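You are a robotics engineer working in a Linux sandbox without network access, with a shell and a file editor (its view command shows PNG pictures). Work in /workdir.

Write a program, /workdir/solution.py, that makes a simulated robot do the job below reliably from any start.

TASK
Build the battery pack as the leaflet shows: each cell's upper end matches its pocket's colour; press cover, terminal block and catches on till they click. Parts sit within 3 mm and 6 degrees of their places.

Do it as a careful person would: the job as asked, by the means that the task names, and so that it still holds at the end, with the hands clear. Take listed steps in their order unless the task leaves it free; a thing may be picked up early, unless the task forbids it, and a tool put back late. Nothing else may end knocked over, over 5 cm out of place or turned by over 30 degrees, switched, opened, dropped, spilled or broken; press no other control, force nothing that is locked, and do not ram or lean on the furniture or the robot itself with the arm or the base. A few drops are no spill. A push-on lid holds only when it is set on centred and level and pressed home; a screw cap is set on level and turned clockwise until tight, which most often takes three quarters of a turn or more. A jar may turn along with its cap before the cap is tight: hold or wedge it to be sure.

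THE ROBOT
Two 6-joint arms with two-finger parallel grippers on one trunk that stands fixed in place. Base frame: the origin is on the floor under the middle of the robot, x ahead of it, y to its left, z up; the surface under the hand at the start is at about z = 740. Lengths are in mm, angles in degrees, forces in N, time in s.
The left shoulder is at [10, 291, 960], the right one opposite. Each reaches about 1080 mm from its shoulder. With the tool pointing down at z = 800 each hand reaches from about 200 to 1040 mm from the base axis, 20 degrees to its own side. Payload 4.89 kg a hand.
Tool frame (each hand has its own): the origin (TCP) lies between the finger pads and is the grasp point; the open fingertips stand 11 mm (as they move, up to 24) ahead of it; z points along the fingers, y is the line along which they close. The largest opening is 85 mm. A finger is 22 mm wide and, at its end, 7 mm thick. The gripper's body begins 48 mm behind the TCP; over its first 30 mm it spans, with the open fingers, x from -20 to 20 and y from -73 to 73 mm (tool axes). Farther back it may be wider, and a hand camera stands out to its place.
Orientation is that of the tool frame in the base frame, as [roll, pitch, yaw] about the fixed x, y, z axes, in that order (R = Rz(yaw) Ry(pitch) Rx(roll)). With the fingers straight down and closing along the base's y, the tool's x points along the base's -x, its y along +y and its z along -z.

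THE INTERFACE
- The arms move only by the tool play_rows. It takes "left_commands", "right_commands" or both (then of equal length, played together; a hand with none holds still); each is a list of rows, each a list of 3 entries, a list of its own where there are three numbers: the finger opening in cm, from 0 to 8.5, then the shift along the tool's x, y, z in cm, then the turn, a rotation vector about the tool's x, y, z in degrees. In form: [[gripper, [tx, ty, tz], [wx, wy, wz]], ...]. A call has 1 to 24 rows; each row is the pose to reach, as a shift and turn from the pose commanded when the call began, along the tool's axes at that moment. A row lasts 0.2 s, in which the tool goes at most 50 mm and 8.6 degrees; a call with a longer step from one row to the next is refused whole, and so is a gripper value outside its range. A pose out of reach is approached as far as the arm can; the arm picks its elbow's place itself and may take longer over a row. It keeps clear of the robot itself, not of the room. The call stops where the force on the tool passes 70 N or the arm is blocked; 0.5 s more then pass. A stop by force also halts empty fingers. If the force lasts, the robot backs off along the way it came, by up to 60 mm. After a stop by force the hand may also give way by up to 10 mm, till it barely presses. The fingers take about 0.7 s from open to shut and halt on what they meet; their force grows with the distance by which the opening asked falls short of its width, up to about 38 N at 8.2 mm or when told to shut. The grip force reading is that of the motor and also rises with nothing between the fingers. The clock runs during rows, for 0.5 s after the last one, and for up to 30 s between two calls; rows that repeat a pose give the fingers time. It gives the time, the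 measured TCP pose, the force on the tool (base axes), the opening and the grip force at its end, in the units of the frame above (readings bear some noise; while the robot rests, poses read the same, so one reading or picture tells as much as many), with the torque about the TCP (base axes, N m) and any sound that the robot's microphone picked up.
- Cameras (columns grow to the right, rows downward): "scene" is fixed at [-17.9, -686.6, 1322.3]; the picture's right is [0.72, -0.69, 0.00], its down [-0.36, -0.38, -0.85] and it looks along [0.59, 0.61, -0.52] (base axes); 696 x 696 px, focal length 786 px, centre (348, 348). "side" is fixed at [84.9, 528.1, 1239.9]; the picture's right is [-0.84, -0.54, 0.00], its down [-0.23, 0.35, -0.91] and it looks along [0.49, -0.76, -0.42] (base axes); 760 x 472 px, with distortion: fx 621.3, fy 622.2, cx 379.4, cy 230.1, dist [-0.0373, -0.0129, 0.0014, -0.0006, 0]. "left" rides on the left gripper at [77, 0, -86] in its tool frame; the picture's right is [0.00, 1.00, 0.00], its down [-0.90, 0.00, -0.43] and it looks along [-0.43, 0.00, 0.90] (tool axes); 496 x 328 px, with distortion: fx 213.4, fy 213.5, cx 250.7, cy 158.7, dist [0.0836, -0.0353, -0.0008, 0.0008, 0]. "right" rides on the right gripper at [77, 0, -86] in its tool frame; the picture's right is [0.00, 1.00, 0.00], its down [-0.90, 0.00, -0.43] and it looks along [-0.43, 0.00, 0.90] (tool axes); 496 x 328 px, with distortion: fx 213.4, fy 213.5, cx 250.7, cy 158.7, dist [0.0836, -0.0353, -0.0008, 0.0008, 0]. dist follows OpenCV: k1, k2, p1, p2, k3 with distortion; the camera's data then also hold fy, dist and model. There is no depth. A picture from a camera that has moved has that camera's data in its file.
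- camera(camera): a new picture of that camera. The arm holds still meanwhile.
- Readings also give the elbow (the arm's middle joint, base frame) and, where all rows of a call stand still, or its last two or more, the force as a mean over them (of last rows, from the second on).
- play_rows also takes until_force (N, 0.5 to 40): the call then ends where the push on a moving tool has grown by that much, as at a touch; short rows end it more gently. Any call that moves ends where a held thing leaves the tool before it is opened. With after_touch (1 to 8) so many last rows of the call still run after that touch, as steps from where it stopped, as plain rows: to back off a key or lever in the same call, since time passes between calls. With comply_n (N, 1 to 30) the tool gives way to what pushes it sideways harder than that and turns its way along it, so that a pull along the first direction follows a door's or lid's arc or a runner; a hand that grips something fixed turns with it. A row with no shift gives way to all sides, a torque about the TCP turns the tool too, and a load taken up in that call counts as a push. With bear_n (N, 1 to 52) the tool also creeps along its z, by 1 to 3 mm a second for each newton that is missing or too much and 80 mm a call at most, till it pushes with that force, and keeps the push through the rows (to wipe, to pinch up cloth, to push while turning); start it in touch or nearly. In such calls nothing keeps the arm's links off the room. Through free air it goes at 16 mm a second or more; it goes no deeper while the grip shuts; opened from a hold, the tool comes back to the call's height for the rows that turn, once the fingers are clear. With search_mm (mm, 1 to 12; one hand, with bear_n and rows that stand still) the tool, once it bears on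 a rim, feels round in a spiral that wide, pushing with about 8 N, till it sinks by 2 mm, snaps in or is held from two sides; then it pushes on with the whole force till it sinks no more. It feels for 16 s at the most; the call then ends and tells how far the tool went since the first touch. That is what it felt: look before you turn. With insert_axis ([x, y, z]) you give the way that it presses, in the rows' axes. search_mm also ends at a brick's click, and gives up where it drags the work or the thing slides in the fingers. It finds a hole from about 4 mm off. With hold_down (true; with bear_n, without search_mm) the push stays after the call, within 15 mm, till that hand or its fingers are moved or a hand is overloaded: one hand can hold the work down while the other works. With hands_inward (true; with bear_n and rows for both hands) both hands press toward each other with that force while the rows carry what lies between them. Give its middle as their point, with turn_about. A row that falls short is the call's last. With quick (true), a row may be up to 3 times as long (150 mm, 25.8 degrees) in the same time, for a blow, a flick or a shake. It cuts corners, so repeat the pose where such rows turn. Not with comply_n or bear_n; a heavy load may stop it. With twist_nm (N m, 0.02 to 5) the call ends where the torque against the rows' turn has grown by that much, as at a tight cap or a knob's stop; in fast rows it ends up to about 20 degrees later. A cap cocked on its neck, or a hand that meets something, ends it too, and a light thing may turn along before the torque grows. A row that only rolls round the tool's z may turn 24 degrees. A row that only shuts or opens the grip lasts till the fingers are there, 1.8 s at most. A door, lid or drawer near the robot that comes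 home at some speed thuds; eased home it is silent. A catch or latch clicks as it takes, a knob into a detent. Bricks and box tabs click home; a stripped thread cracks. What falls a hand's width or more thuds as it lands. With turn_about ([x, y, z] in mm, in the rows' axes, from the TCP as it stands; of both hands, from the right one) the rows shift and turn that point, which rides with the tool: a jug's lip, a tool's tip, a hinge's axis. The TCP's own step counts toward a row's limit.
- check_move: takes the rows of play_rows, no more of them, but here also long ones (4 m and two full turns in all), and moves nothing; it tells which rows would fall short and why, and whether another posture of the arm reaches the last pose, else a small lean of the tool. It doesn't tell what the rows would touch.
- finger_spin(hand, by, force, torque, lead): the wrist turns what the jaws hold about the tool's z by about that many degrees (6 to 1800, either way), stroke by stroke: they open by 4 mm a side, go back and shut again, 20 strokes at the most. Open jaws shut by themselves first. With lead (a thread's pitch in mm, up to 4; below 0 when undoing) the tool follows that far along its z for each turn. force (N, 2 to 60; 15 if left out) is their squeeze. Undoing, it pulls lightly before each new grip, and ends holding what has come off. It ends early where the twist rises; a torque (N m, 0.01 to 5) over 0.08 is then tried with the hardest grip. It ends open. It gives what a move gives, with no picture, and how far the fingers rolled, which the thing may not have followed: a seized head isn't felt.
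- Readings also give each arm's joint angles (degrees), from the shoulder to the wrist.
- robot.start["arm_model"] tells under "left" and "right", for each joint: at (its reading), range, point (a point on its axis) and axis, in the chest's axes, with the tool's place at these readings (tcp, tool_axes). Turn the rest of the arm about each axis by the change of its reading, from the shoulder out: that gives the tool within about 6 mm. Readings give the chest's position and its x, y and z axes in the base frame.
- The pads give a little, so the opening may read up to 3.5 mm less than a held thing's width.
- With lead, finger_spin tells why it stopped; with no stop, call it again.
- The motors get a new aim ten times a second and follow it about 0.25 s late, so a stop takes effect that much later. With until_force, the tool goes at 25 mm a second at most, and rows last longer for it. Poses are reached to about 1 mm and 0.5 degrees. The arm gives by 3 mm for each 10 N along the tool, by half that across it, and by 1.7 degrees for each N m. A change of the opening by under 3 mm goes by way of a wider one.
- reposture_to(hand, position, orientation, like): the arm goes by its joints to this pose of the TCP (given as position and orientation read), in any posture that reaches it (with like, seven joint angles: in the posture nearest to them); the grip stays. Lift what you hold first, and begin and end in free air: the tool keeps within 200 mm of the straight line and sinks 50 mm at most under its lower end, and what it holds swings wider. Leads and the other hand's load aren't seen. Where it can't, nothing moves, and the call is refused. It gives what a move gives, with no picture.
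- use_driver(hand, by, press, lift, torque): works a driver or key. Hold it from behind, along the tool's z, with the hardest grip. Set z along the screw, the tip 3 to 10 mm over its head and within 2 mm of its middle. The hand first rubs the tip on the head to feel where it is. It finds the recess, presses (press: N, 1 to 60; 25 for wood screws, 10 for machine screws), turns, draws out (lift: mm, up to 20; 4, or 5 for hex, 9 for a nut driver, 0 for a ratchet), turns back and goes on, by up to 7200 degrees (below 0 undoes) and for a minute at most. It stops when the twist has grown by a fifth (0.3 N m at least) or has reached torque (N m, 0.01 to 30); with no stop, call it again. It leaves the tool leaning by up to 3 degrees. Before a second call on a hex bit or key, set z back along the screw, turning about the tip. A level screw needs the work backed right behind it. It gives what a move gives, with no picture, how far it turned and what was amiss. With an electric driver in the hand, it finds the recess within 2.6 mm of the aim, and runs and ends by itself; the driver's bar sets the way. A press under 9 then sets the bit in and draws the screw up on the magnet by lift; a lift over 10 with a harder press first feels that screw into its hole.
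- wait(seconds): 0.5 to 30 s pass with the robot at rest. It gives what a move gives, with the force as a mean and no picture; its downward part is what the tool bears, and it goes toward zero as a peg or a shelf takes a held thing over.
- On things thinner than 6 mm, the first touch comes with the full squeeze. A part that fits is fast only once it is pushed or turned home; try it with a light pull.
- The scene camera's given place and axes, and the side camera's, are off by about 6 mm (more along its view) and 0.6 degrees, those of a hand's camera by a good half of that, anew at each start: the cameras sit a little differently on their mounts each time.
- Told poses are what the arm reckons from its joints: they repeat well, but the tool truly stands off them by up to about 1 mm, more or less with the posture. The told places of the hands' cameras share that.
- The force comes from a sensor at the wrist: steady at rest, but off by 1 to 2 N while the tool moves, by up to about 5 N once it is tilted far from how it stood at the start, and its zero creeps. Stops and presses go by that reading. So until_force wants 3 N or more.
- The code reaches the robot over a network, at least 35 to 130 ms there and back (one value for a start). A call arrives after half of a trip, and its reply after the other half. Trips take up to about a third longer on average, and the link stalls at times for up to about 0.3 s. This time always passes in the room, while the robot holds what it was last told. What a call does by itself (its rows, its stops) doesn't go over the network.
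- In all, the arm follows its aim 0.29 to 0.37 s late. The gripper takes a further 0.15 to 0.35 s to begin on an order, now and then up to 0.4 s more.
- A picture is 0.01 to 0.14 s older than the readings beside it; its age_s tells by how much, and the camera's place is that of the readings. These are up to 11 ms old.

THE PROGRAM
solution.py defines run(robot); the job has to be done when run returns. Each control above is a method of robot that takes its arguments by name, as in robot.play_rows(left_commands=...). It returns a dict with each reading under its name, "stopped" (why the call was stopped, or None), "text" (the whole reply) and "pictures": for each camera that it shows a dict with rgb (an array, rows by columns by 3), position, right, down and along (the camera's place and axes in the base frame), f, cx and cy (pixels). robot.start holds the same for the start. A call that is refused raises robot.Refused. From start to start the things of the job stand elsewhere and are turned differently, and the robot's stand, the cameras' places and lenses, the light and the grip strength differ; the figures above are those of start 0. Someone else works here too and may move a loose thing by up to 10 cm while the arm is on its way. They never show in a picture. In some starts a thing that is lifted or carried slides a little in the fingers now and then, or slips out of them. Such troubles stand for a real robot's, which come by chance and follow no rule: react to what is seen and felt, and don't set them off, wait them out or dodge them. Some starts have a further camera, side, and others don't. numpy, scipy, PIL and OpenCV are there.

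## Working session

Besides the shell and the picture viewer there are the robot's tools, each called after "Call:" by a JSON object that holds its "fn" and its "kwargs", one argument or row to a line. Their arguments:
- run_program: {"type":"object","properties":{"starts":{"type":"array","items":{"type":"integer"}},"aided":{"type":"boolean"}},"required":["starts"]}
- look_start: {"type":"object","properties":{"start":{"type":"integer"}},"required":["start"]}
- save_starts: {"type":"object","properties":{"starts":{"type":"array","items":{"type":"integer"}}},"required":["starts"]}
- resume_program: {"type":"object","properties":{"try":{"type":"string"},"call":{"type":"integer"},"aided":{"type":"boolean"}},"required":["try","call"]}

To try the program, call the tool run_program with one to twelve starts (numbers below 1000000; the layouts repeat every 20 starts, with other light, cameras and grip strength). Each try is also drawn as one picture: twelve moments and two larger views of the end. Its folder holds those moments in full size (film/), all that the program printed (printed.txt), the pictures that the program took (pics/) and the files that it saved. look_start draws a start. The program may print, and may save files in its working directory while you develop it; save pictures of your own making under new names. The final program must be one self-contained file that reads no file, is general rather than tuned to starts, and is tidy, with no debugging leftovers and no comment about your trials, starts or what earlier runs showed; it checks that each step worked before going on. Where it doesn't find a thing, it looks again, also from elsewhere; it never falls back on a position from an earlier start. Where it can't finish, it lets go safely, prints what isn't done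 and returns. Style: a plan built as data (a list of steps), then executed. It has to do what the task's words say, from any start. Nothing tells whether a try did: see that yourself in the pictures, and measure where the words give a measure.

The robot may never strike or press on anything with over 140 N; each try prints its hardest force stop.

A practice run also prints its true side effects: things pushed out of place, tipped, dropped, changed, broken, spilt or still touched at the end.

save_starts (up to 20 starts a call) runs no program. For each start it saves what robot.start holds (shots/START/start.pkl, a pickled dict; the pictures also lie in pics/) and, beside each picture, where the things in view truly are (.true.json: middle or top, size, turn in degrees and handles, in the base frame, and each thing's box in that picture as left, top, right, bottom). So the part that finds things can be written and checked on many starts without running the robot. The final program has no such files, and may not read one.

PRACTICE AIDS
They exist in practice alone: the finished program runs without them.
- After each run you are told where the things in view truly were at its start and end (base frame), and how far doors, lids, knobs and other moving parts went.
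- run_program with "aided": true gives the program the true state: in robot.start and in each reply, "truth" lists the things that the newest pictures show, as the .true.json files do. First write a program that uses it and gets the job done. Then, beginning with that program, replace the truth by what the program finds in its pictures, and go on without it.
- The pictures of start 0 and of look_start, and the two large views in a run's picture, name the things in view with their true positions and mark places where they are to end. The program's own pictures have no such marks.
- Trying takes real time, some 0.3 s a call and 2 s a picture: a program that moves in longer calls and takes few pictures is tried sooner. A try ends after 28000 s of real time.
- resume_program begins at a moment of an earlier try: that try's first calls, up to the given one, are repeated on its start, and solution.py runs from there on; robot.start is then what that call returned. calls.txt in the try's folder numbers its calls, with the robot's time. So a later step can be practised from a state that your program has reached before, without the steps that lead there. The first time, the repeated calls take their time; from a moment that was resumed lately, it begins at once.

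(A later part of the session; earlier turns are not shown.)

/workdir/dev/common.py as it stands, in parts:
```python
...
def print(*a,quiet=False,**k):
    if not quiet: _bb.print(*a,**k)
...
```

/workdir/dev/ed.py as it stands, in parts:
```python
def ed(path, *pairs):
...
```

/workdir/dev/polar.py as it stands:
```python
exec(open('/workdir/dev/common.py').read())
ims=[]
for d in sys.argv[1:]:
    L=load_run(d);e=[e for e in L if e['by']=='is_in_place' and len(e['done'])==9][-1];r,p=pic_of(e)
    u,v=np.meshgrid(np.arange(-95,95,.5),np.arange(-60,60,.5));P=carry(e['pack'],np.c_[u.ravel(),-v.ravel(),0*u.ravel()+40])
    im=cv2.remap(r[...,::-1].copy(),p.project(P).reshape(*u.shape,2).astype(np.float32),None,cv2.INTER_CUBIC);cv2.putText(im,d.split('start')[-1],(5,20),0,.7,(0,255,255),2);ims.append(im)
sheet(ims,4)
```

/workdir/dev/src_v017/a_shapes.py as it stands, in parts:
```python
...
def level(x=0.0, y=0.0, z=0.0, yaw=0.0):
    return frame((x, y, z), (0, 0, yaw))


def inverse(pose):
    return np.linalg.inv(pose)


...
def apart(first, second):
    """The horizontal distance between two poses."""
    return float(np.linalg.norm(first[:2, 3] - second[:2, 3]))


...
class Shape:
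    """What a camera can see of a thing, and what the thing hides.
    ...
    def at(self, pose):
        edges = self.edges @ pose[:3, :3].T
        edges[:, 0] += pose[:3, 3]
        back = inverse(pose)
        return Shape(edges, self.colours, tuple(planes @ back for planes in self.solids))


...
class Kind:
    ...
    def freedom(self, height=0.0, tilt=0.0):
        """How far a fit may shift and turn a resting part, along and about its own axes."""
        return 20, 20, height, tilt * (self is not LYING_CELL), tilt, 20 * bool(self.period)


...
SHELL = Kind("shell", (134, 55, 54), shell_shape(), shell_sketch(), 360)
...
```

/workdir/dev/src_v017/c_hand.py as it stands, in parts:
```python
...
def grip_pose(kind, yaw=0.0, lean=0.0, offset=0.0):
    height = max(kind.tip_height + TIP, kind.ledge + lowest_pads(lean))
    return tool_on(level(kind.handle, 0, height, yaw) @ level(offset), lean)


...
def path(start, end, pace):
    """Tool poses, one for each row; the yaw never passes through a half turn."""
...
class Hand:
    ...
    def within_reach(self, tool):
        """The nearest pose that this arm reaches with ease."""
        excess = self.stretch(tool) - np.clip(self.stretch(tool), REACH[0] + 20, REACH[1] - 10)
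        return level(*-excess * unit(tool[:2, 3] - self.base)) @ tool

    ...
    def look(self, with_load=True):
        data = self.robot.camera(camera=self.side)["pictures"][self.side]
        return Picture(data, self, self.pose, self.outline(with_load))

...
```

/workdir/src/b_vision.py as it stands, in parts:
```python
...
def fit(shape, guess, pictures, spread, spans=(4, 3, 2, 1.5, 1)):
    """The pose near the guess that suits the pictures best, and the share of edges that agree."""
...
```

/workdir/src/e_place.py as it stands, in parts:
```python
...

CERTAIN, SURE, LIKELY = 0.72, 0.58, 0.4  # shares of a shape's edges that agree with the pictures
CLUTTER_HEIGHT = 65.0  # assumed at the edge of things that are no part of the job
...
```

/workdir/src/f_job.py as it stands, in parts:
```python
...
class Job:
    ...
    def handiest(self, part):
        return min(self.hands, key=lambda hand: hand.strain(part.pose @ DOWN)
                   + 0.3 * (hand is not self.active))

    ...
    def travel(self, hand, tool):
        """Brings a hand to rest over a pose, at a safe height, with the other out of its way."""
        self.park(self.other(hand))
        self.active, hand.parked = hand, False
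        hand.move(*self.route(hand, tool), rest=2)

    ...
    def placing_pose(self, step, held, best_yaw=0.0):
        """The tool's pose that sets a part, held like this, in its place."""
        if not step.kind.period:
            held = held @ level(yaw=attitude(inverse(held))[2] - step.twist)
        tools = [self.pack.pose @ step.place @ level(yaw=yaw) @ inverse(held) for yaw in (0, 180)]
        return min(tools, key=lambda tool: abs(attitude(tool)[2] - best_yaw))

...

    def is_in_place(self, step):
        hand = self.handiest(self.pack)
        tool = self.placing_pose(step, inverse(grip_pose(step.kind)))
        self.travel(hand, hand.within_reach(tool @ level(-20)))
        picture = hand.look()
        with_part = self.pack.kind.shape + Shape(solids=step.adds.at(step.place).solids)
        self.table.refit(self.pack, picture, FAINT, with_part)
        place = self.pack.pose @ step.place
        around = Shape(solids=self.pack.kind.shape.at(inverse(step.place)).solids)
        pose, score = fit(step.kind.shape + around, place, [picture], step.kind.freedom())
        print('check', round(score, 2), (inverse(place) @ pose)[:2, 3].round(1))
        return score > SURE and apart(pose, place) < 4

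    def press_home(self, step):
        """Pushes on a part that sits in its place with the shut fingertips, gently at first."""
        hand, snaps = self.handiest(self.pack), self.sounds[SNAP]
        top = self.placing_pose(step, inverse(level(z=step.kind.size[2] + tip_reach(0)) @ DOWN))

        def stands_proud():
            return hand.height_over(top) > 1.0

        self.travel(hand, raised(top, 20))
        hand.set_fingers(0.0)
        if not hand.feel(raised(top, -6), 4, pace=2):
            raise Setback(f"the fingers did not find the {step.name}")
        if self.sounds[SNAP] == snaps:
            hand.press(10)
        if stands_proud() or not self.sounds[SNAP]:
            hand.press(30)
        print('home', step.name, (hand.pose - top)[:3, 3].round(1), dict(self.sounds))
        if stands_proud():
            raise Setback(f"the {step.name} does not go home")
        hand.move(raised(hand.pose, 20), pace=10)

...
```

```bash
cd /workdir; ls runs | tail -15; K=30 python3 dev/ev.py runs/017* | cut -c1-130; cat dev/moved.py
```

```text
016_start16
016_start18
016_start19
016_start2
016_start4
017_start100
017_start101
017_start102
017_start103
017_start104
017_start105
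017_start106
017_start107
017_start108
017_start109
# runs/017_start100
246 pack 0.58 [ 465. -116.] 1.3 right pack
444 The battery pack is built.
# runs/017_start101
156 pack 0.57 [ 586. -109.] 0.5 right pack
245 pack 0.55 [ 586. -109.] 0.4 right pack
421 The battery pack is built.
# runs/017_start102
417 The battery pack is built.
# runs/017_start103
117    > heard: thud | stopped in row 9 (left hand): the held thing left the tool; the commanded pose is now the m
117 cell 4: the cell, red end up slipped out of the fingers @l [373, -1, 884] install/travel/move
238 held 0.91 3.4 21.7
465 The battery pack is built.
# runs/017_start104
88 pick 0.0 [538.  -7.] 0.0 left cell, blue end up
88 cell 3: the cell, blue end up is not where it was seen @l [551, -8, 854] take/travel/move
118 extra terminal block on its side 0.61 [259. 414. 740.] [0. 0.]
289 searched [-2.4  2.2 10.3] 0
293 cell 9: the cell, blue end up is not seen in its place @l [492, -80, 853] is_in_place/travel/move
323 extra terminal block on its side 0.65 [ 259. -388.  740.] [0. 0.]
323 extra terminal block on its side 0.61 [ 260. -389.  740.] [0. 0.]
418    > heard: pop
424 home terminal block [-0.3  0.2 -0.8] {'snap': 2, 'pop': 1} @r [505, -95, 874] make_fast/press_home/feel
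499 The battery pack is built.
# runs/017_start105
285 held 0.91 2.1 14.0
424 The battery pack is built.
# runs/017_start106
431 The battery pack is built.
# runs/017_start107
46 extra terminal block on its side 0.77 [ 257. -328.  740.] [0. 0.]
46 extra terminal block on its side 0.74 [ 257. -299.  740.] [0. 0.]
46 extra terminal block on its side 0.65 [ 257. -328.  740.] [0. 0.]
46 extra terminal block on its side 0.62 [ 257. -299.  740.] [0. 0.]
49 pick 0.0 [533.  37.] 0.0 left cell, blue end up
49 cell 1: the cell, blue end up is not where it was seen @l [544, 37, 854] take/travel/move
445 The battery pack is built.
# runs/017_start108
33 cell 1: the shell is no longer where it was seen @r [745, -46, 856] calibrate/travel/move
481 searched [-0.2 -0.2 -0.8] 1
487 The battery pack is built.
# runs/017_start109
293 searched [ 0.1 -0.3  0. ] 0
340 held 0.75 3.0 22.1
422 The battery pack is built.
# prints when things moved without being near the TCP
import sys,pickle,numpy as np
for d in sys.argv[1:]:
    C=pickle.load(open(d+'/calls.pkl','rb'));seen={}
    for c in C:
        if c['name']!='camera' or not c.get('truth'): continue
        for t in c['truth']:
            p=np.array(t['centre']);k=[q for q in seen if q[0]==t['name'] and np.linalg.norm(p-q[1])<10]
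            for q in k:
                if np.linalg.norm(p-q[1])>0.9 and t['foot_top_z'][0]<742: print(d,t['name'],q[1],'->',p,'between',seen[q],c['n'])
                del seen[q]
            seen[t['name'],tuple(t['centre'])]=c['n']
```

```bash
cd /workdir && python3 - <<'E'
import sys; sys.path.insert(0,'dev')
from ed import ed
ed('src/f_job.py', ("    def is_in_place(self, step):","    def press_home("), '''    def is_in_place(self, step):
        """Tells whether the part is seen in its place, a cell with the shell still round it."""
        hand = self.handiest(self.pack)
        tool = self.placing_pose(step, inverse(grip_pose(step.kind)))
        self.travel(hand, hand.within_reach(tool @ level(-20)))
        pictures, place = [hand.look()], self.pack.pose @ step.place
        part, pack = step.kind.shape, self.pack.kind.shape.at(inverse(step.place))
        pose, score = fit(part + Shape(solids=pack.solids), place, pictures, step.kind.freedom())
        _, around = fit(pack + Shape(solids=step.adds.solids), place, pictures, SHELL.freedom())
        print('check', round(score, 2), round(around, 2), (inverse(place) @ pose)[:2, 3].round(1))
        return score > SURE and apart(pose, place) < 4 and (around > FAINT or step.kind.period > 0)

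''')
ed('src/e_place.py', "CERTAIN, SURE, LIKELY = 0.72, 0.58, 0.4  # shares of a shape's edges that agree with the pictures",
 "CERTAIN, SURE, LIKELY, FAINT = 0.72, 0.58, 0.4, 0.33  # shares of a shape's edges that are seen")
E
./build.sh dev && echo ok
```

```text
ok
```

Call:
{"fn": "run_program", "kwargs": {
  "starts": [110,111,112,113,114,115,116,117,118,119]
}}

```text
start 110: the program ran to its end; ended at 1281 s after 655 calls; force stops 0; side effects: none; picture: runs/018_start110/film.png
truly, at the start (base frame, mm): battery shell middle [530.0, -93.0, 767.0], turned 165.0 degrees; battery cell middle [708.0, 21.0, 761.0], turned 126.0 degrees; battery cell middle [602.0, -10.0, 761.0], turned 111.0 degrees; battery cell middle [426.0, -79.0, 761.0], turned -3.0 degrees; battery cell middle [657.0, 147.0, 761.0], turned 105.0 degrees; battery cell middle [677.0, -40.0, 761.0], turned 118.0 degrees; battery cell middle [504.0, 145.0, 761.0], turned -179.0 degrees; battery cell middle [643.0, -104.0, 761.0], turned 89.0 degrees; battery cell middle [603.0, 131.0, 761.0], turned -138.0 degrees; battery cell middle [483.0, 0.0, 761.0], turned 112.0 degrees; battery cell middle [711.0, -147.0, 761.0], turned 171.0 degrees; link plate middle [439.0, -223.0, 747.0], turned -89.0 degrees; battery cover middle [541.0, -292.0, 777.0], turned 62.0 degrees; terminal block middle [497.0, 79.0, 747.0], turned -99.0 degrees; release catch middle [661.0, -283.0, 749.0], turned -52.0 degrees; release catch middle [717.0, -353.0, 749.0], turned -177.0 degrees
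truly, at the end (base frame, mm): battery shell middle [528.0, -94.0, 767.0], turned 166.0 degrees; battery cell middle [506.0, -75.0, 765.0], turned 75.0 degrees; battery cell middle [524.0, -107.0, 765.0], turned 97.0 degrees; battery cell middle [550.0, -113.0, 765.0], turned -2.0 degrees; battery cell middle [481.0, -68.0, 765.0], turned -109.0 degrees; battery cell middle [474.0, -94.0, 765.0], turned 119.0 degrees; battery cell middle [582.0, -94.0, 765.0], turned -178.0 degrees; battery cell middle [576.0, -120.0, 765.0], turned 68.0 degrees; battery cell middle [531.0, -82.0, 765.0], turned 131.0 degrees; battery cell middle [556.0, -88.0, 765.0], turned 44.0 degrees; battery cell middle [499.0, -101.0, 765.0], turned 142.0 degrees; link plate middle [528.0, -93.0, 794.0], turned -14.0 degrees; battery cover middle [528.0, -94.0, 805.0], turned 166.0 degrees; terminal block middle [528.0, -94.0, 842.0], turned -13.0 degrees; release catch middle [574.0, -105.0, 814.0], turned -14.0 degrees; release catch middle [483.0, -83.0, 814.0], turned -14.0 degrees
  57 cell 1: the cell, blue end up slipped out of the fingers
  95 cell 1: the fingers missed the cell, blue end up
 371 cell 10: the cell, red end up slipped out of the fingers
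 484 cover: the cover slipped out of the fingers

start 111: the program ran to its end; ended at 895 s after 470 calls; force stops 0; side effects: none; picture: runs/018_start111/film.png
truly, at the start (base frame, mm): battery shell middle [293.0, -89.0, 767.0], turned -52.0 degrees; battery cell middle [373.0, 273.0, 761.0], turned -132.0 degrees; battery cell middle [487.0, 185.0, 761.0], turned 67.0 degrees; battery cell middle [259.0, 97.0, 761.0], turned 91.0 degrees; battery cell middle [308.0, 133.0, 761.0], turned -5.0 degrees; battery cell middle [616.0, 199.0, 761.0], turned 92.0 degrees; battery cell middle [326.0, 300.0, 761.0], turned -136.0 degrees; battery cell middle [441.0, 194.0, 761.0], turned 71.0 degrees; battery cell middle [575.0, 180.0, 761.0], turned -5.0 degrees; battery cell middle [446.0, 327.0, 761.0], turned 67.0 degrees; battery cell middle [412.0, 88.0, 761.0], turned -59.0 degrees; link plate middle [428.0, -56.0, 747.0], turned -81.0 degrees; battery cover middle [554.0, -13.0, 777.0], turned 56.0 degrees; terminal block middle [368.0, 140.0, 747.0], turned -110.0 degrees; release catch middle [422.0, 148.0, 749.0], turned -66.0 degrees; release catch middle [576.0, -187.0, 749.0], turned -165.0 degrees
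truly, at the end (base frame, mm): battery shell middle [293.0, -89.0, 767.0], turned -52.0 degrees; battery cell middle [299.0, -118.0, 765.0], turned -89.0 degrees; battery cell middle [304.0, -80.0, 765.0], turned 16.0 degrees; battery cell middle [250.0, -55.0, 765.0], turned 54.0 degrees; battery cell middle [283.0, -97.0, 765.0], turned -60.0 degrees; battery cell middle [271.0, -40.0, 765.0], turned 26.0 degrees; battery cell middle [316.0, -138.0, 765.0], turned 133.0 degrees; battery cell middle [336.0, -122.0, 765.0], turned 34.0 degrees; battery cell middle [288.0, -60.0, 765.0], turned -42.0 degrees; battery cell middle [266.0, -76.0, 765.0], turned 0.0 degrees; battery cell middle [320.0, -101.0, 765.0], turned -126.0 degrees; link plate middle [293.0, -88.0, 794.0], turned -52.0 degrees; battery cover middle [293.0, -89.0, 805.0], turned 128.0 degrees; terminal block middle [293.0, -89.0, 842.0], turned -52.0 degrees; release catch middle [322.0, -126.0, 814.0], turned -52.0 degrees; release catch middle [264.0, -52.0, 814.0], turned 129.0 degrees
 263 cell 10: the fingers missed the cell, red end up
 470 The battery pack is built.

start 112: the program ran to its end; ended at 726 s after 416 calls; force stops 0; side effects: none; picture: runs/018_start112/film.png
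truly, at the start (base frame, mm): battery shell middle [522.0, -67.0, 767.0], turned -174.0 degrees; battery cell middle [519.0, 48.0, 761.0], turned -57.0 degrees; battery cell middle [657.0, 135.0, 761.0], turned 74.0 degrees; battery cell middle [426.0, 60.0, 761.0], turned 93.0 degrees; battery cell middle [612.0, 237.0, 761.0], turned 135.0 degrees; battery cell middle [707.0, 83.0, 761.0], turned 67.0 degrees; battery cell middle [555.0, 152.0, 761.0], turned -117.0 degrees; battery cell middle [537.0, 100.0, 761.0], turned 129.0 degrees; battery cell middle [629.0, 52.0, 761.0], turned -145.0 degrees; battery cell middle [438.0, 154.0, 761.0], turned 127.0 degrees; battery cell middle [641.0, -56.0, 761.0], turned 30.0 degrees; link plate middle [440.0, -181.0, 747.0], turned 150.0 degrees; battery cover middle [578.0, -194.0, 777.0], turned -80.0 degrees; terminal block middle [673.0, -142.0, 747.0], turned -15.0 degrees; release catch middle [494.0, -274.0, 749.0], turned 144.0 degrees; release catch middle [450.0, -287.0, 749.0], turned 85.0 degrees
truly, at the end (base frame, mm): battery shell middle [521.0, -67.0, 767.0], turned -174.0 degrees; battery cell middle [548.0, -77.0, 765.0], turned -36.0 degrees; battery cell middle [521.0, -80.0, 765.0], turned 80.0 degrees; battery cell middle [493.0, -57.0, 765.0], turned 77.0 degrees; battery cell middle [519.0, -54.0, 765.0], turned 87.0 degrees; battery cell middle [469.0, -87.0, 765.0], turned 88.0 degrees; battery cell middle [496.0, -84.0, 765.0], turned -126.0 degrees; battery cell middle [574.0, -75.0, 765.0], turned 120.0 degrees; battery cell middle [572.0, -49.0, 765.0], turned -126.0 degrees; battery cell middle [545.0, -51.0, 765.0], turned 112.0 degrees; battery cell middle [467.0, -60.0,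 765.0], turned 27.0 degrees; link plate middle [521.0, -67.0, 794.0], turned -174.0 degrees; battery cover middle [521.0, -67.0, 805.0], turned -174.0 degrees; terminal block middle [521.0, -67.0, 842.0], turned 7.0 degrees; release catch middle [567.0, -62.0, 814.0], turned -174.0 degrees; release catch middle [474.0, -73.0, 814.0], turned 7.0 degrees
 416 The battery pack is built.

start 113: the program ran to its end; ended at 849 s after 464 calls; force stops 0; side effects: none; picture: runs/018_start113/film.png
truly, at the start (base frame, mm): battery shell middle [431.0, 177.0, 767.0], turned -154.0 degrees; battery cell middle [508.0, 28.0, 761.0], turned -158.0 degrees; battery cell middle [733.0, 137.0, 761.0], turned 116.0 degrees; battery cell middle [591.0, -23.0, 761.0], turned 145.0 degrees; battery cell middle [718.0, -179.0, 761.0], turned -32.0 degrees; battery cell middle [648.0, 185.0, 761.0], turned 67.0 degrees; battery cell middle [700.0, 198.0, 761.0], turned -100.0 degrees; battery cell middle [630.0, 35.0, 761.0], turned 100.0 degrees; battery cell middle [541.0, 133.0, 761.0], turned -39.0 degrees; battery cell middle [462.0, 81.0, 761.0], turned 105.0 degrees; battery cell middle [497.0, -197.0, 761.0], turned 151.0 degrees; link plate middle [591.0, -158.0, 747.0], turned 107.0 degrees; battery cover middle [371.0, -283.0, 777.0], turned 93.0 degrees; terminal block middle [706.0, 90.0, 747.0], turned 90.0 degrees; release catch middle [682.0, -38.0, 749.0], turned 136.0 degrees; release catch middle [402.0, -66.0, 749.0], turned 1.0 degrees
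truly, at the end (base frame, mm): battery shell middle [429.0, 177.0, 767.0], turned -154.0 degrees; battery cell middle [459.0, 177.0, 765.0], turned -116.0 degrees; battery cell middle [447.0, 200.0, 765.0], turned 138.0 degrees; battery cell middle [411.0, 154.0, 765.0], turned 157.0 degrees; battery cell middle [400.0, 177.0, 765.0], turned -177.0 degrees; battery cell middle [388.0, 142.0, 765.0], turned 107.0 degrees; battery cell middle [423.0, 189.0, 765.0], turned -75.0 degrees; battery cell middle [435.0, 166.0, 765.0], turned 126.0 degrees; battery cell middle [470.0, 212.0, 765.0], turned 9.0 degrees; battery cell middle [482.0, 189.0, 765.0], turned 116.0 degrees; battery cell middle [376.0, 166.0, 765.0], turned 156.0 degrees; link plate middle [429.0, 177.0, 794.0], turned -153.0 degrees; battery cover middle [429.0, 177.0, 805.0], turned 27.0 degrees; terminal block middle [429.0, 177.0, 842.0], turned 27.0 degrees; release catch middle [387.0, 156.0, 814.0], turned -153.0 degrees; release catch middle [471.0, 198.0, 814.0], turned 27.0 degrees
  55 cell 1: the fingers missed the cell, blue end up
 464 The battery pack is built.

start 114: the program ran to its end; ended at 834 s after 464 calls; force stops 0; side effects: none; picture: runs/018_start114/film.png
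truly, at the start (base frame, mm): battery shell middle [472.0, 94.0, 767.0], turned -63.0 degrees; battery cell middle [675.0, 315.0, 761.0], turned 80.0 degrees; battery cell middle [573.0, 296.0, 761.0], turned 63.0 degrees; battery cell middle [377.0, 110.0, 761.0], turned -98.0 degrees; battery cell middle [341.0, 196.0, 761.0], turned -39.0 degrees; battery cell middle [512.0, 252.0, 761.0], turned 115.0 degrees; battery cell middle [648.0, 172.0, 761.0], turned -12.0 degrees; battery cell middle [535.0, 200.0, 761.0], turned 107.0 degrees; battery cell middle [644.0, 99.0, 761.0], turned -52.0 degrees; battery cell middle [414.0, 197.0, 761.0], turned 87.0 degrees; battery cell middle [467.0, 298.0, 761.0], turned 120.0 degrees; link plate middle [452.0, -101.0, 747.0], turned -177.0 degrees; battery cover middle [600.0, -75.0, 777.0], turned 40.0 degrees; terminal block middle [497.0, -31.0, 747.0], turned -153.0 degrees; release catch middle [643.0, -174.0, 749.0], turned 176.0 degrees; release catch middle [353.0, 29.0, 749.0], turned -47.0 degrees
truly, at the end (base frame, mm): battery shell middle [472.0, 95.0, 767.0], turned -63.0 degrees; battery cell middle [496.0, 78.0, 765.0], turned 23.0 degrees; battery cell middle [461.0, 148.0, 765.0], turned -16.0 degrees; battery cell middle [437.0, 136.0, 765.0], turned -151.0 degrees; battery cell middle [460.0, 90.0, 765.0], turned -96.0 degrees; battery cell middle [507.0, 55.0, 765.0], turned 71.0 degrees; battery cell middle [473.0, 125.0, 765.0], turned -60.0 degrees; battery cell middle [484.0, 101.0, 765.0], turned 43.0 degrees; battery cell middle [472.0, 66.0, 765.0], turned 166.0 degrees; battery cell middle [449.0, 113.0, 765.0], turned 6.0 degrees; battery cell middle [484.0, 43.0, 765.0], turned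 48.0 degrees; link plate middle [473.0, 95.0, 794.0], turned 116.0 degrees; battery cover middle [472.0, 95.0, 805.0], turned -64.0 degrees; terminal block middle [472.0, 95.0, 842.0], turned -63.0 degrees; release catch middle [451.0, 137.0, 814.0], turned 116.0 degrees; release catch middle [493.0, 53.0, 814.0], turned -64.0 degrees
 154 cell 6: the cell, red end up slipped out of the fingers
 464 The battery pack is built.

start 115: the program ran to its end; ended at 825 s after 449 calls; force stops 0; side effects: none; picture: runs/018_start115/film.png
truly, at the start (base frame, mm): battery shell middle [625.0, -13.0, 767.0], turned -178.0 degrees; battery cell middle [491.0, 74.0, 761.0], turned 163.0 degrees; battery cell middle [602.0, 256.0, 761.0], turned 58.0 degrees; battery cell middle [385.0, 326.0, 761.0], turned -47.0 degrees; battery cell middle [413.0, 31.0, 761.0], turned 18.0 degrees; battery cell middle [670.0, 109.0, 761.0], turned 102.0 degrees; battery cell middle [413.0, 93.0, 761.0], turned 48.0 degrees; battery cell middle [639.0, 173.0, 761.0], turned 91.0 degrees; battery cell middle [435.0, -48.0, 761.0], turned 35.0 degrees; battery cell middle [668.0, 249.0, 761.0], turned 114.0 degrees; battery cell middle [354.0, 129.0, 761.0], turned 110.0 degrees; link plate middle [375.0, -137.0, 747.0], turned -156.0 degrees; battery cover middle [520.0, -161.0, 777.0], turned -95.0 degrees; terminal block middle [553.0, 92.0, 747.0], turned -137.0 degrees; release catch middle [598.0, -83.0, 749.0], turned -11.0 degrees; release catch middle [510.0, -25.0, 749.0], turned 113.0 degrees
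truly, at the end (base frame, mm): battery shell middle [624.0, -13.0, 767.0], turned -178.0 degrees; battery cell middle [675.0, 2.0, 765.0], turned -169.0 degrees; battery cell middle [572.0, -29.0, 765.0], turned 75.0 degrees; battery cell middle [571.0, -2.0, 765.0], turned -62.0 degrees; battery cell middle [623.0, 0.0, 765.0], turned 13.0 degrees; battery cell middle [649.0, 2.0, 765.0], turned 88.0 degrees; battery cell middle [596.0, -1.0, 765.0], turned -102.0 degrees; battery cell middle [676.0, -24.0, 765.0], turned 75.0 degrees; battery cell middle [598.0, -27.0, 765.0], turned 22.0 degrees; battery cell middle [624.0, -26.0, 765.0], turned 116.0 degrees; battery cell middle [650.0, -25.0, 765.0], turned 128.0 degrees; link plate middle [623.0, -13.0, 794.0], turned -177.0 degrees; battery cover middle [624.0, -13.0, 805.0], turned -177.0 degrees; terminal block middle [624.0, -13.0, 842.0], turned -177.0 degrees; release catch middle [577.0, -15.0, 814.0], turned -177.0 degrees; release catch middle [671.0, -11.0, 814.0], turned 3.0 degrees
  49 cell 1: the cell, blue end up is not where it was seen
 449 The battery pack is built.

start 116: the program ran to its end; ended at 868 s after 492 calls; force stops 0; side effects: none; picture: runs/018_start116/film.png
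truly, at the start (base frame, mm): battery shell middle [502.0, 64.0, 767.0], turned -30.0 degrees; battery cell middle [616.0, 67.0, 761.0], turned 174.0 degrees; battery cell middle [595.0, 240.0, 761.0], turned 94.0 degrees; battery cell middle [332.0, 175.0, 761.0], turned -165.0 degrees; battery cell middle [603.0, 10.0, 761.0], turned 163.0 degrees; battery cell middle [521.0, 200.0, 761.0], turned 69.0 degrees; battery cell middle [575.0, 166.0, 761.0], turned -144.0 degrees; battery cell middle [378.0, 100.0, 761.0], turned 62.0 degrees; battery cell middle [664.0, -45.0, 761.0], turned 59.0 degrees; battery cell middle [393.0, 189.0, 761.0], turned 112.0 degrees; battery cell middle [319.0, -28.0, 761.0], turned 19.0 degrees; link plate middle [520.0, -143.0, 747.0], turned 93.0 degrees; battery cover middle [635.0, -198.0, 777.0], turned 74.0 degrees; terminal block middle [371.0, 6.0, 747.0], turned 141.0 degrees; release catch middle [433.0, -55.0, 749.0], turned -91.0 degrees; release catch middle [345.0, -78.0, 749.0], turned 166.0 degrees
truly, at the end (base frame, mm): battery shell middle [500.0, 65.0, 767.0], turned -30.0 degrees; battery cell middle [530.0, 63.0, 765.0], turned 128.0 degrees; battery cell middle [461.0, 103.0, 765.0], turned 48.0 degrees; battery cell middle [448.0, 80.0, 765.0], turned 174.0 degrees; battery cell middle [516.0, 41.0, 765.0], turned -124.0 degrees; battery cell middle [506.0, 77.0, 765.0], turned 39.0 degrees; battery cell middle [484.0, 90.0, 765.0], turned -161.0 degrees; battery cell middle [552.0, 51.0, 765.0], turned 47.0 degrees; battery cell middle [493.0, 54.0, 765.0], turned 24.0 degrees; battery cell middle [471.0, 67.0, 765.0], turned 66.0 degrees; battery cell middle [539.0, 28.0, 765.0], turned -36.0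 degrees; link plate middle [500.0, 65.0, 794.0], turned 150.0 degrees; battery cover middle [500.0, 65.0, 805.0], turned 150.0 degrees; terminal block middle [500.0, 65.0, 842.0], turned 150.0 degrees; release catch middle [459.0, 89.0, 814.0], turned -30.0 degrees; release catch middle [541.0, 42.0, 814.0], turned 150.0 degrees
 159 cell 6: the cell, red end up slipped out of the fingers
 334 cover: the cover slipped out of the fingers
 492 The battery pack is built.

start 117: the program ran to its end; ended at 944 s after 506 calls; force stops 0; side effects: none; picture: runs/018_start117/film.png
truly, at the start (base frame, mm): battery shell middle [388.0, 293.0, 767.0], turned 39.0 degrees; battery cell middle [536.0, 29.0, 761.0], turned 111.0 degrees; battery cell middle [549.0, 267.0, 761.0], turned 100.0 degrees; battery cell middle [632.0, 30.0, 761.0], turned -27.0 degrees; battery cell middle [347.0, -56.0, 761.0], turned 115.0 degrees; battery cell middle [611.0, 213.0, 761.0], turned 66.0 degrees; battery cell middle [548.0, 204.0, 761.0], turned 153.0 degrees; battery cell middle [353.0, 76.0, 761.0], turned 129.0 degrees; battery cell middle [490.0, -18.0, 761.0], turned 24.0 degrees; battery cell middle [492.0, 189.0, 761.0], turned 103.0 degrees; battery cell middle [574.0, -54.0, 761.0], turned 42.0 degrees; link plate middle [424.0, -138.0, 747.0], turned 104.0 degrees; battery cover middle [577.0, -166.0, 777.0], turned -127.0 degrees; terminal block middle [526.0, 119.0, 747.0], turned 135.0 degrees; release catch middle [445.0, -4.0, 749.0], turned 74.0 degrees; release catch middle [660.0, -64.0, 749.0], turned 52.0 degrees
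truly, at the end (base frame, mm): battery shell middle [388.0, 293.0, 767.0], turned 39.0 degrees; battery cell middle [355.0, 249.0, 765.0], turned 158.0 degrees; battery cell middle [375.0, 266.0, 765.0], turned -131.0 degrees; battery cell middle [396.0, 282.0, 765.0], turned 8.0 degrees; battery cell middle [436.0, 316.0, 765.0], turned 149.0 degrees; battery cell middle [420.0, 336.0, 765.0], turned 121.0 degrees; battery cell middle [416.0, 299.0, 765.0], turned 83.0 degrees; battery cell middle [339.0, 270.0, 765.0], turned 153.0 degrees; battery cell middle [359.0, 286.0, 765.0], turned 78.0 degrees; battery cell middle [379.0, 303.0, 765.0], turned 142.0 degrees; battery cell middle [399.0, 319.0, 765.0], turned 65.0 degrees; link plate middle [387.0, 293.0, 794.0], turned -141.0 degrees; battery cover middle [388.0, 293.0, 805.0], turned -141.0 degrees; terminal block middle [388.0, 293.0, 842.0], turned 39.0 degrees; release catch middle [351.0, 263.0, 814.0], turned 40.0 degrees; release catch middle [424.0, 323.0, 814.0], turned 39.0 degrees
 180 cell 7: the cell, blue end up slipped out of the fingers
 506 The battery pack is built.

start 118: the program ran to its end; ended at 902 s after 466 calls; force stops 0; side effects: none; picture: runs/018_start118/film.png
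truly, at the start (base frame, mm): battery shell middle [317.0, 334.0, 767.0], turned -111.0 degrees; battery cell middle [479.0, 39.0, 761.0], turned -28.0 degrees; battery cell middle [579.0, 201.0, 761.0], turned 125.0 degrees; battery cell middle [554.0, 280.0, 761.0], turned -103.0 degrees; battery cell middle [390.0, 180.0, 761.0], turned -87.0 degrees; battery cell middle [522.0, 236.0, 761.0], turned 121.0 degrees; battery cell middle [564.0, 156.0, 761.0], turned 13.0 degrees; battery cell middle [436.0, 237.0, 761.0], turned 55.0 degrees; battery cell middle [513.0, -33.0, 761.0], turned 75.0 degrees; battery cell middle [484.0, 350.0, 761.0], turned 78.0 degrees; battery cell middle [294.0, -101.0, 761.0], turned -6.0 degrees; link plate middle [321.0, 52.0, 747.0], turned 158.0 degrees; battery cover middle [429.0, -93.0, 777.0], turned -115.0 degrees; terminal block middle [592.0, 77.0, 747.0], turned -156.0 degrees; release catch middle [438.0, 119.0, 749.0], turned -42.0 degrees; release catch middle [330.0, 160.0, 749.0], turned -179.0 degrees
truly, at the end (base frame, mm): battery shell middle [317.0, 335.0, 767.0], turned -111.0 degrees; battery cell middle [320.0, 306.0, 765.0], turned 26.0 degrees; battery cell middle [311.0, 282.0, 765.0], turned -151.0 degrees; battery cell middle [296.0, 315.0, 765.0], turned 166.0 degrees; battery cell middle [324.0, 389.0, 765.0], turned -1.0 degrees; battery cell middle [330.0, 330.0, 765.0], turned -168.0 degrees; battery cell middle [305.0, 340.0, 765.0], turned 79.0 degrees; battery cell middle [348.0, 379.0, 765.0], turned 109.0 degrees; battery cell middle [339.0, 355.0, 765.0], turned 160.0 degrees; battery cell middle [314.0, 364.0, 765.0], turned 114.0 degrees; battery cell middle [287.0, 291.0,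 765.0], turned 41.0 degrees; link plate middle [317.0, 336.0, 794.0], turned -111.0 degrees; battery cover middle [317.0, 335.0, 805.0], turned -111.0 degrees; terminal block middle [317.0, 335.0, 842.0], turned -111.0 degrees; release catch middle [301.0, 291.0, 814.0], turned 69.0 degrees; release catch middle [334.0, 379.0, 814.0], turned -110.0 degrees
  96 cell 3: the fingers missed the cell, blue end up
 466 The battery pack is built.

start 119: the program ran to its end; ended at 1046 s after 529 calls; force stops 0; side effects: none; picture: runs/018_start119/film.png
truly, at the start (base frame, mm): battery shell middle [513.0, 13.0, 767.0], turned -90.0 degrees; battery cell middle [463.0, 215.0, 761.0], turned -107.0 degrees; battery cell middle [630.0, 142.0, 761.0], turned 125.0 degrees; battery cell middle [350.0, 178.0, 761.0], turned 103.0 degrees; battery cell middle [404.0, 31.0, 761.0], turned 49.0 degrees; battery cell middle [563.0, 226.0, 761.0], turned 102.0 degrees; battery cell middle [440.0, 97.0, 761.0], turned 137.0 degrees; battery cell middle [530.0, 152.0, 761.0], turned 81.0 degrees; battery cell middle [595.0, 52.0, 761.0], turned -146.0 degrees; battery cell middle [585.0, 173.0, 761.0], turned 102.0 degrees; battery cell middle [519.0, 268.0, 761.0], turned 177.0 degrees; link plate middle [524.0, -147.0, 747.0], turned -136.0 degrees; battery cover middle [346.0, -129.0, 777.0], turned 49.0 degrees; terminal block middle [681.0, -230.0, 747.0], turned -158.0 degrees; release catch middle [623.0, -6.0, 749.0], turned -155.0 degrees; release catch middle [387.0, -27.0, 749.0], turned -13.0 degrees
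truly, at the end (base frame, mm): battery shell middle [515.0, 13.0, 767.0], turned -89.0 degrees; battery cell middle [502.0, -13.0, 765.0], turned -130.0 degrees; battery cell middle [528.0, 13.0, 765.0], turned -145.0 degrees; battery cell middle [503.0, -40.0, 765.0], turned 176.0 degrees; battery cell middle [529.0, -13.0, 765.0], turned 124.0 degrees; battery cell middle [501.0, 39.0, 765.0], turned 177.0 degrees; battery cell middle [501.0, 66.0, 765.0], turned 65.0 degrees; battery cell middle [529.0, -39.0, 765.0], turned 6.0 degrees; battery cell middle [527.0, 40.0, 765.0], turned 140.0 degrees; battery cell middle [527.0, 66.0, 765.0], turned 177.0 degrees; battery cell middle [502.0, 13.0, 765.0], turned -97.0 degrees; link plate middle [515.0, 14.0, 794.0], turned 91.0 degrees; battery cover middle [515.0, 13.0, 805.0], turned 90.0 degrees; terminal block middle [515.0, 13.0, 842.0], turned 90.0 degrees; release catch middle [515.0, -34.0, 814.0], turned -89.0 degrees; release catch middle [514.0, 60.0, 814.0], turned -89.0 degrees
 210 cell 9: the cell on its side slipped out of the fingers
 311 link plate: the link plate slipped out of the fingers
 392 terminal block: the terminal block is not where it was seen
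 529 The battery pack is built.
```

```bash
cd /workdir; rm -rf dev/src_v018; cp -r src dev/src_v018; K=30 python3 dev/ev.py runs/018* | cut -c1-130; cat runs/018*/log.txt | grep -E '^ *[0-9]+ (check|==)' | awk '/==/{n=$3} /check/{if(n=="cell") print $4, $3}' | sort -n | head -12; python3 dev/polar.py runs/018*
```

```text
# runs/018_start110
57    > stopped in row 8 (left hand): the held thing left the tool; the commanded pose is now the measured one
57 cell 1: the cell, blue end up slipped out of the fingers @l [546, -81, 886] install/travel/move
95 cell 1: the fingers missed the cell, blue end up @r [643, -104, 795] take/close_on/set_fingers
125 check 0.34 0.86 [ 4.2 -0.9]
371    > heard: thud | stopped in row 13 (left hand): the held thing left the tool; the commanded pose is now the 
371 cell 10: the cell, red end up slipped out of the fingers @l [482, -66, 885] install/travel/move
484    > stopped in row 8 (right hand): the held thing left the tool; the commanded pose is now the measured one
484 cover: the cover slipped out of the fingers @r [539, -242, 894] install/travel/move
655 The battery pack is built.
# runs/018_start111
263 cell 10: the fingers missed the cell, red end up @r [326, 300, 794] take/close_on/set_fingers
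470 The battery pack is built.
# runs/018_start112
416 The battery pack is built.
# runs/018_start113
55 cell 1: the fingers missed the cell, blue end up @l [649, 185, 794] take/close_on/set_fingers
464 The battery pack is built.
# runs/018_start114
154    > stopped in row 8 (left hand): the held thing left the tool; the commanded pose is now the measured one
154 cell 6: the cell, red end up slipped out of the fingers @l [585, 98, 884] install/travel/move
464 The battery pack is built.
# runs/018_start115
49 pick 0.0 [639. 173.] 0.0 left cell, blue end up
49 cell 1: the cell, blue end up is not where it was seen @l [651, 174, 854] take/travel/move
449 The battery pack is built.
# runs/018_start116
159    > stopped in row 8 (left hand): the held thing left the tool; the commanded pose is now the measured one
159 cell 6: the cell, red end up slipped out of the fingers @l [515, 59, 884] install/travel/move
223 pack 0.5 [500.  65.] 0.5 right pack
242 pack 0.52 [501.  65.] 0.7 right pack
276 pack 0.56 [500.  66.] 0.2 right pack
324 check 0.63 0.56 [-0.6  0.2]
334    > stopped in row 7 (right hand): the held thing left the tool; the commanded pose is now the measured one
334 cover: the cover slipped out of the fingers @r [611, -138, 894] install/travel/move
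400 identify [(0, 0.65), (3, 0.59), (0, 0.29)] terminal block
437 identify [(0, 0.69), (3, 0.62), (1, 0.45)] catch
450 identify [(0, 0.62), (3, 0.56), (2, 0.4)] catch
492 The battery pack is built.
# runs/018_start117
180    > stopped in row 8 (right hand): the held thing left the tool; the commanded pose is now the measured one
180 cell 7: the cell, blue end up slipped out of the fingers @r [456, 245, 882] install/travel/move
252 pack 0.51 [386. 292.] 1.6 right pack
506 The battery pack is built.
# runs/018_start118
96 cell 3: the fingers missed the cell, blue end up @r [523, 236, 794] take/close_on/set_fingers
466 The battery pack is built.
# runs/018_start119
152 pack 0.59 [512.  13.] 0.5 left pack
210    > heard: thud | stopped in row 9 (left hand): the held thing left the tool; the commanded pose is now the m
210 cell 9: the cell on its side slipped out of the fingers @l [474, 261, 830] set_down/lower/feel
311    > stopped in row 18 (right hand): the held thing left the tool; the commanded pose is now the measured one
311 link plate: the link plate slipped out of the fingers @r [452, -74, 858] install/travel/move
392 identify [(0, 0.56), (3, 0.51), (0, 0.36)] terminal block
392 terminal block: the terminal block is not where it was seen @r [680, -265, 788] take/look_round/feel
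435 identify [(0, 0.68), (3, 0.61), (0, 0.39)] terminal block
484 identify [(0, 0.68), (3, 0.61), (1, 0.52)] catch
507 home first catch [ 0.3 -0.1 -1.6] {'snap': 1} @r [514, 60, 846] make_fast/press_home/feel
529 The battery pack is built.
0.56 0.92
0.59 0.95
0.61 0.84
0.62 0.95
0.62 0.95
0.62 0.97
0.63 0.95
0.63 0.95
0.63 0.95
0.66 0.24
0.67 0.14
0.68 0.95
```

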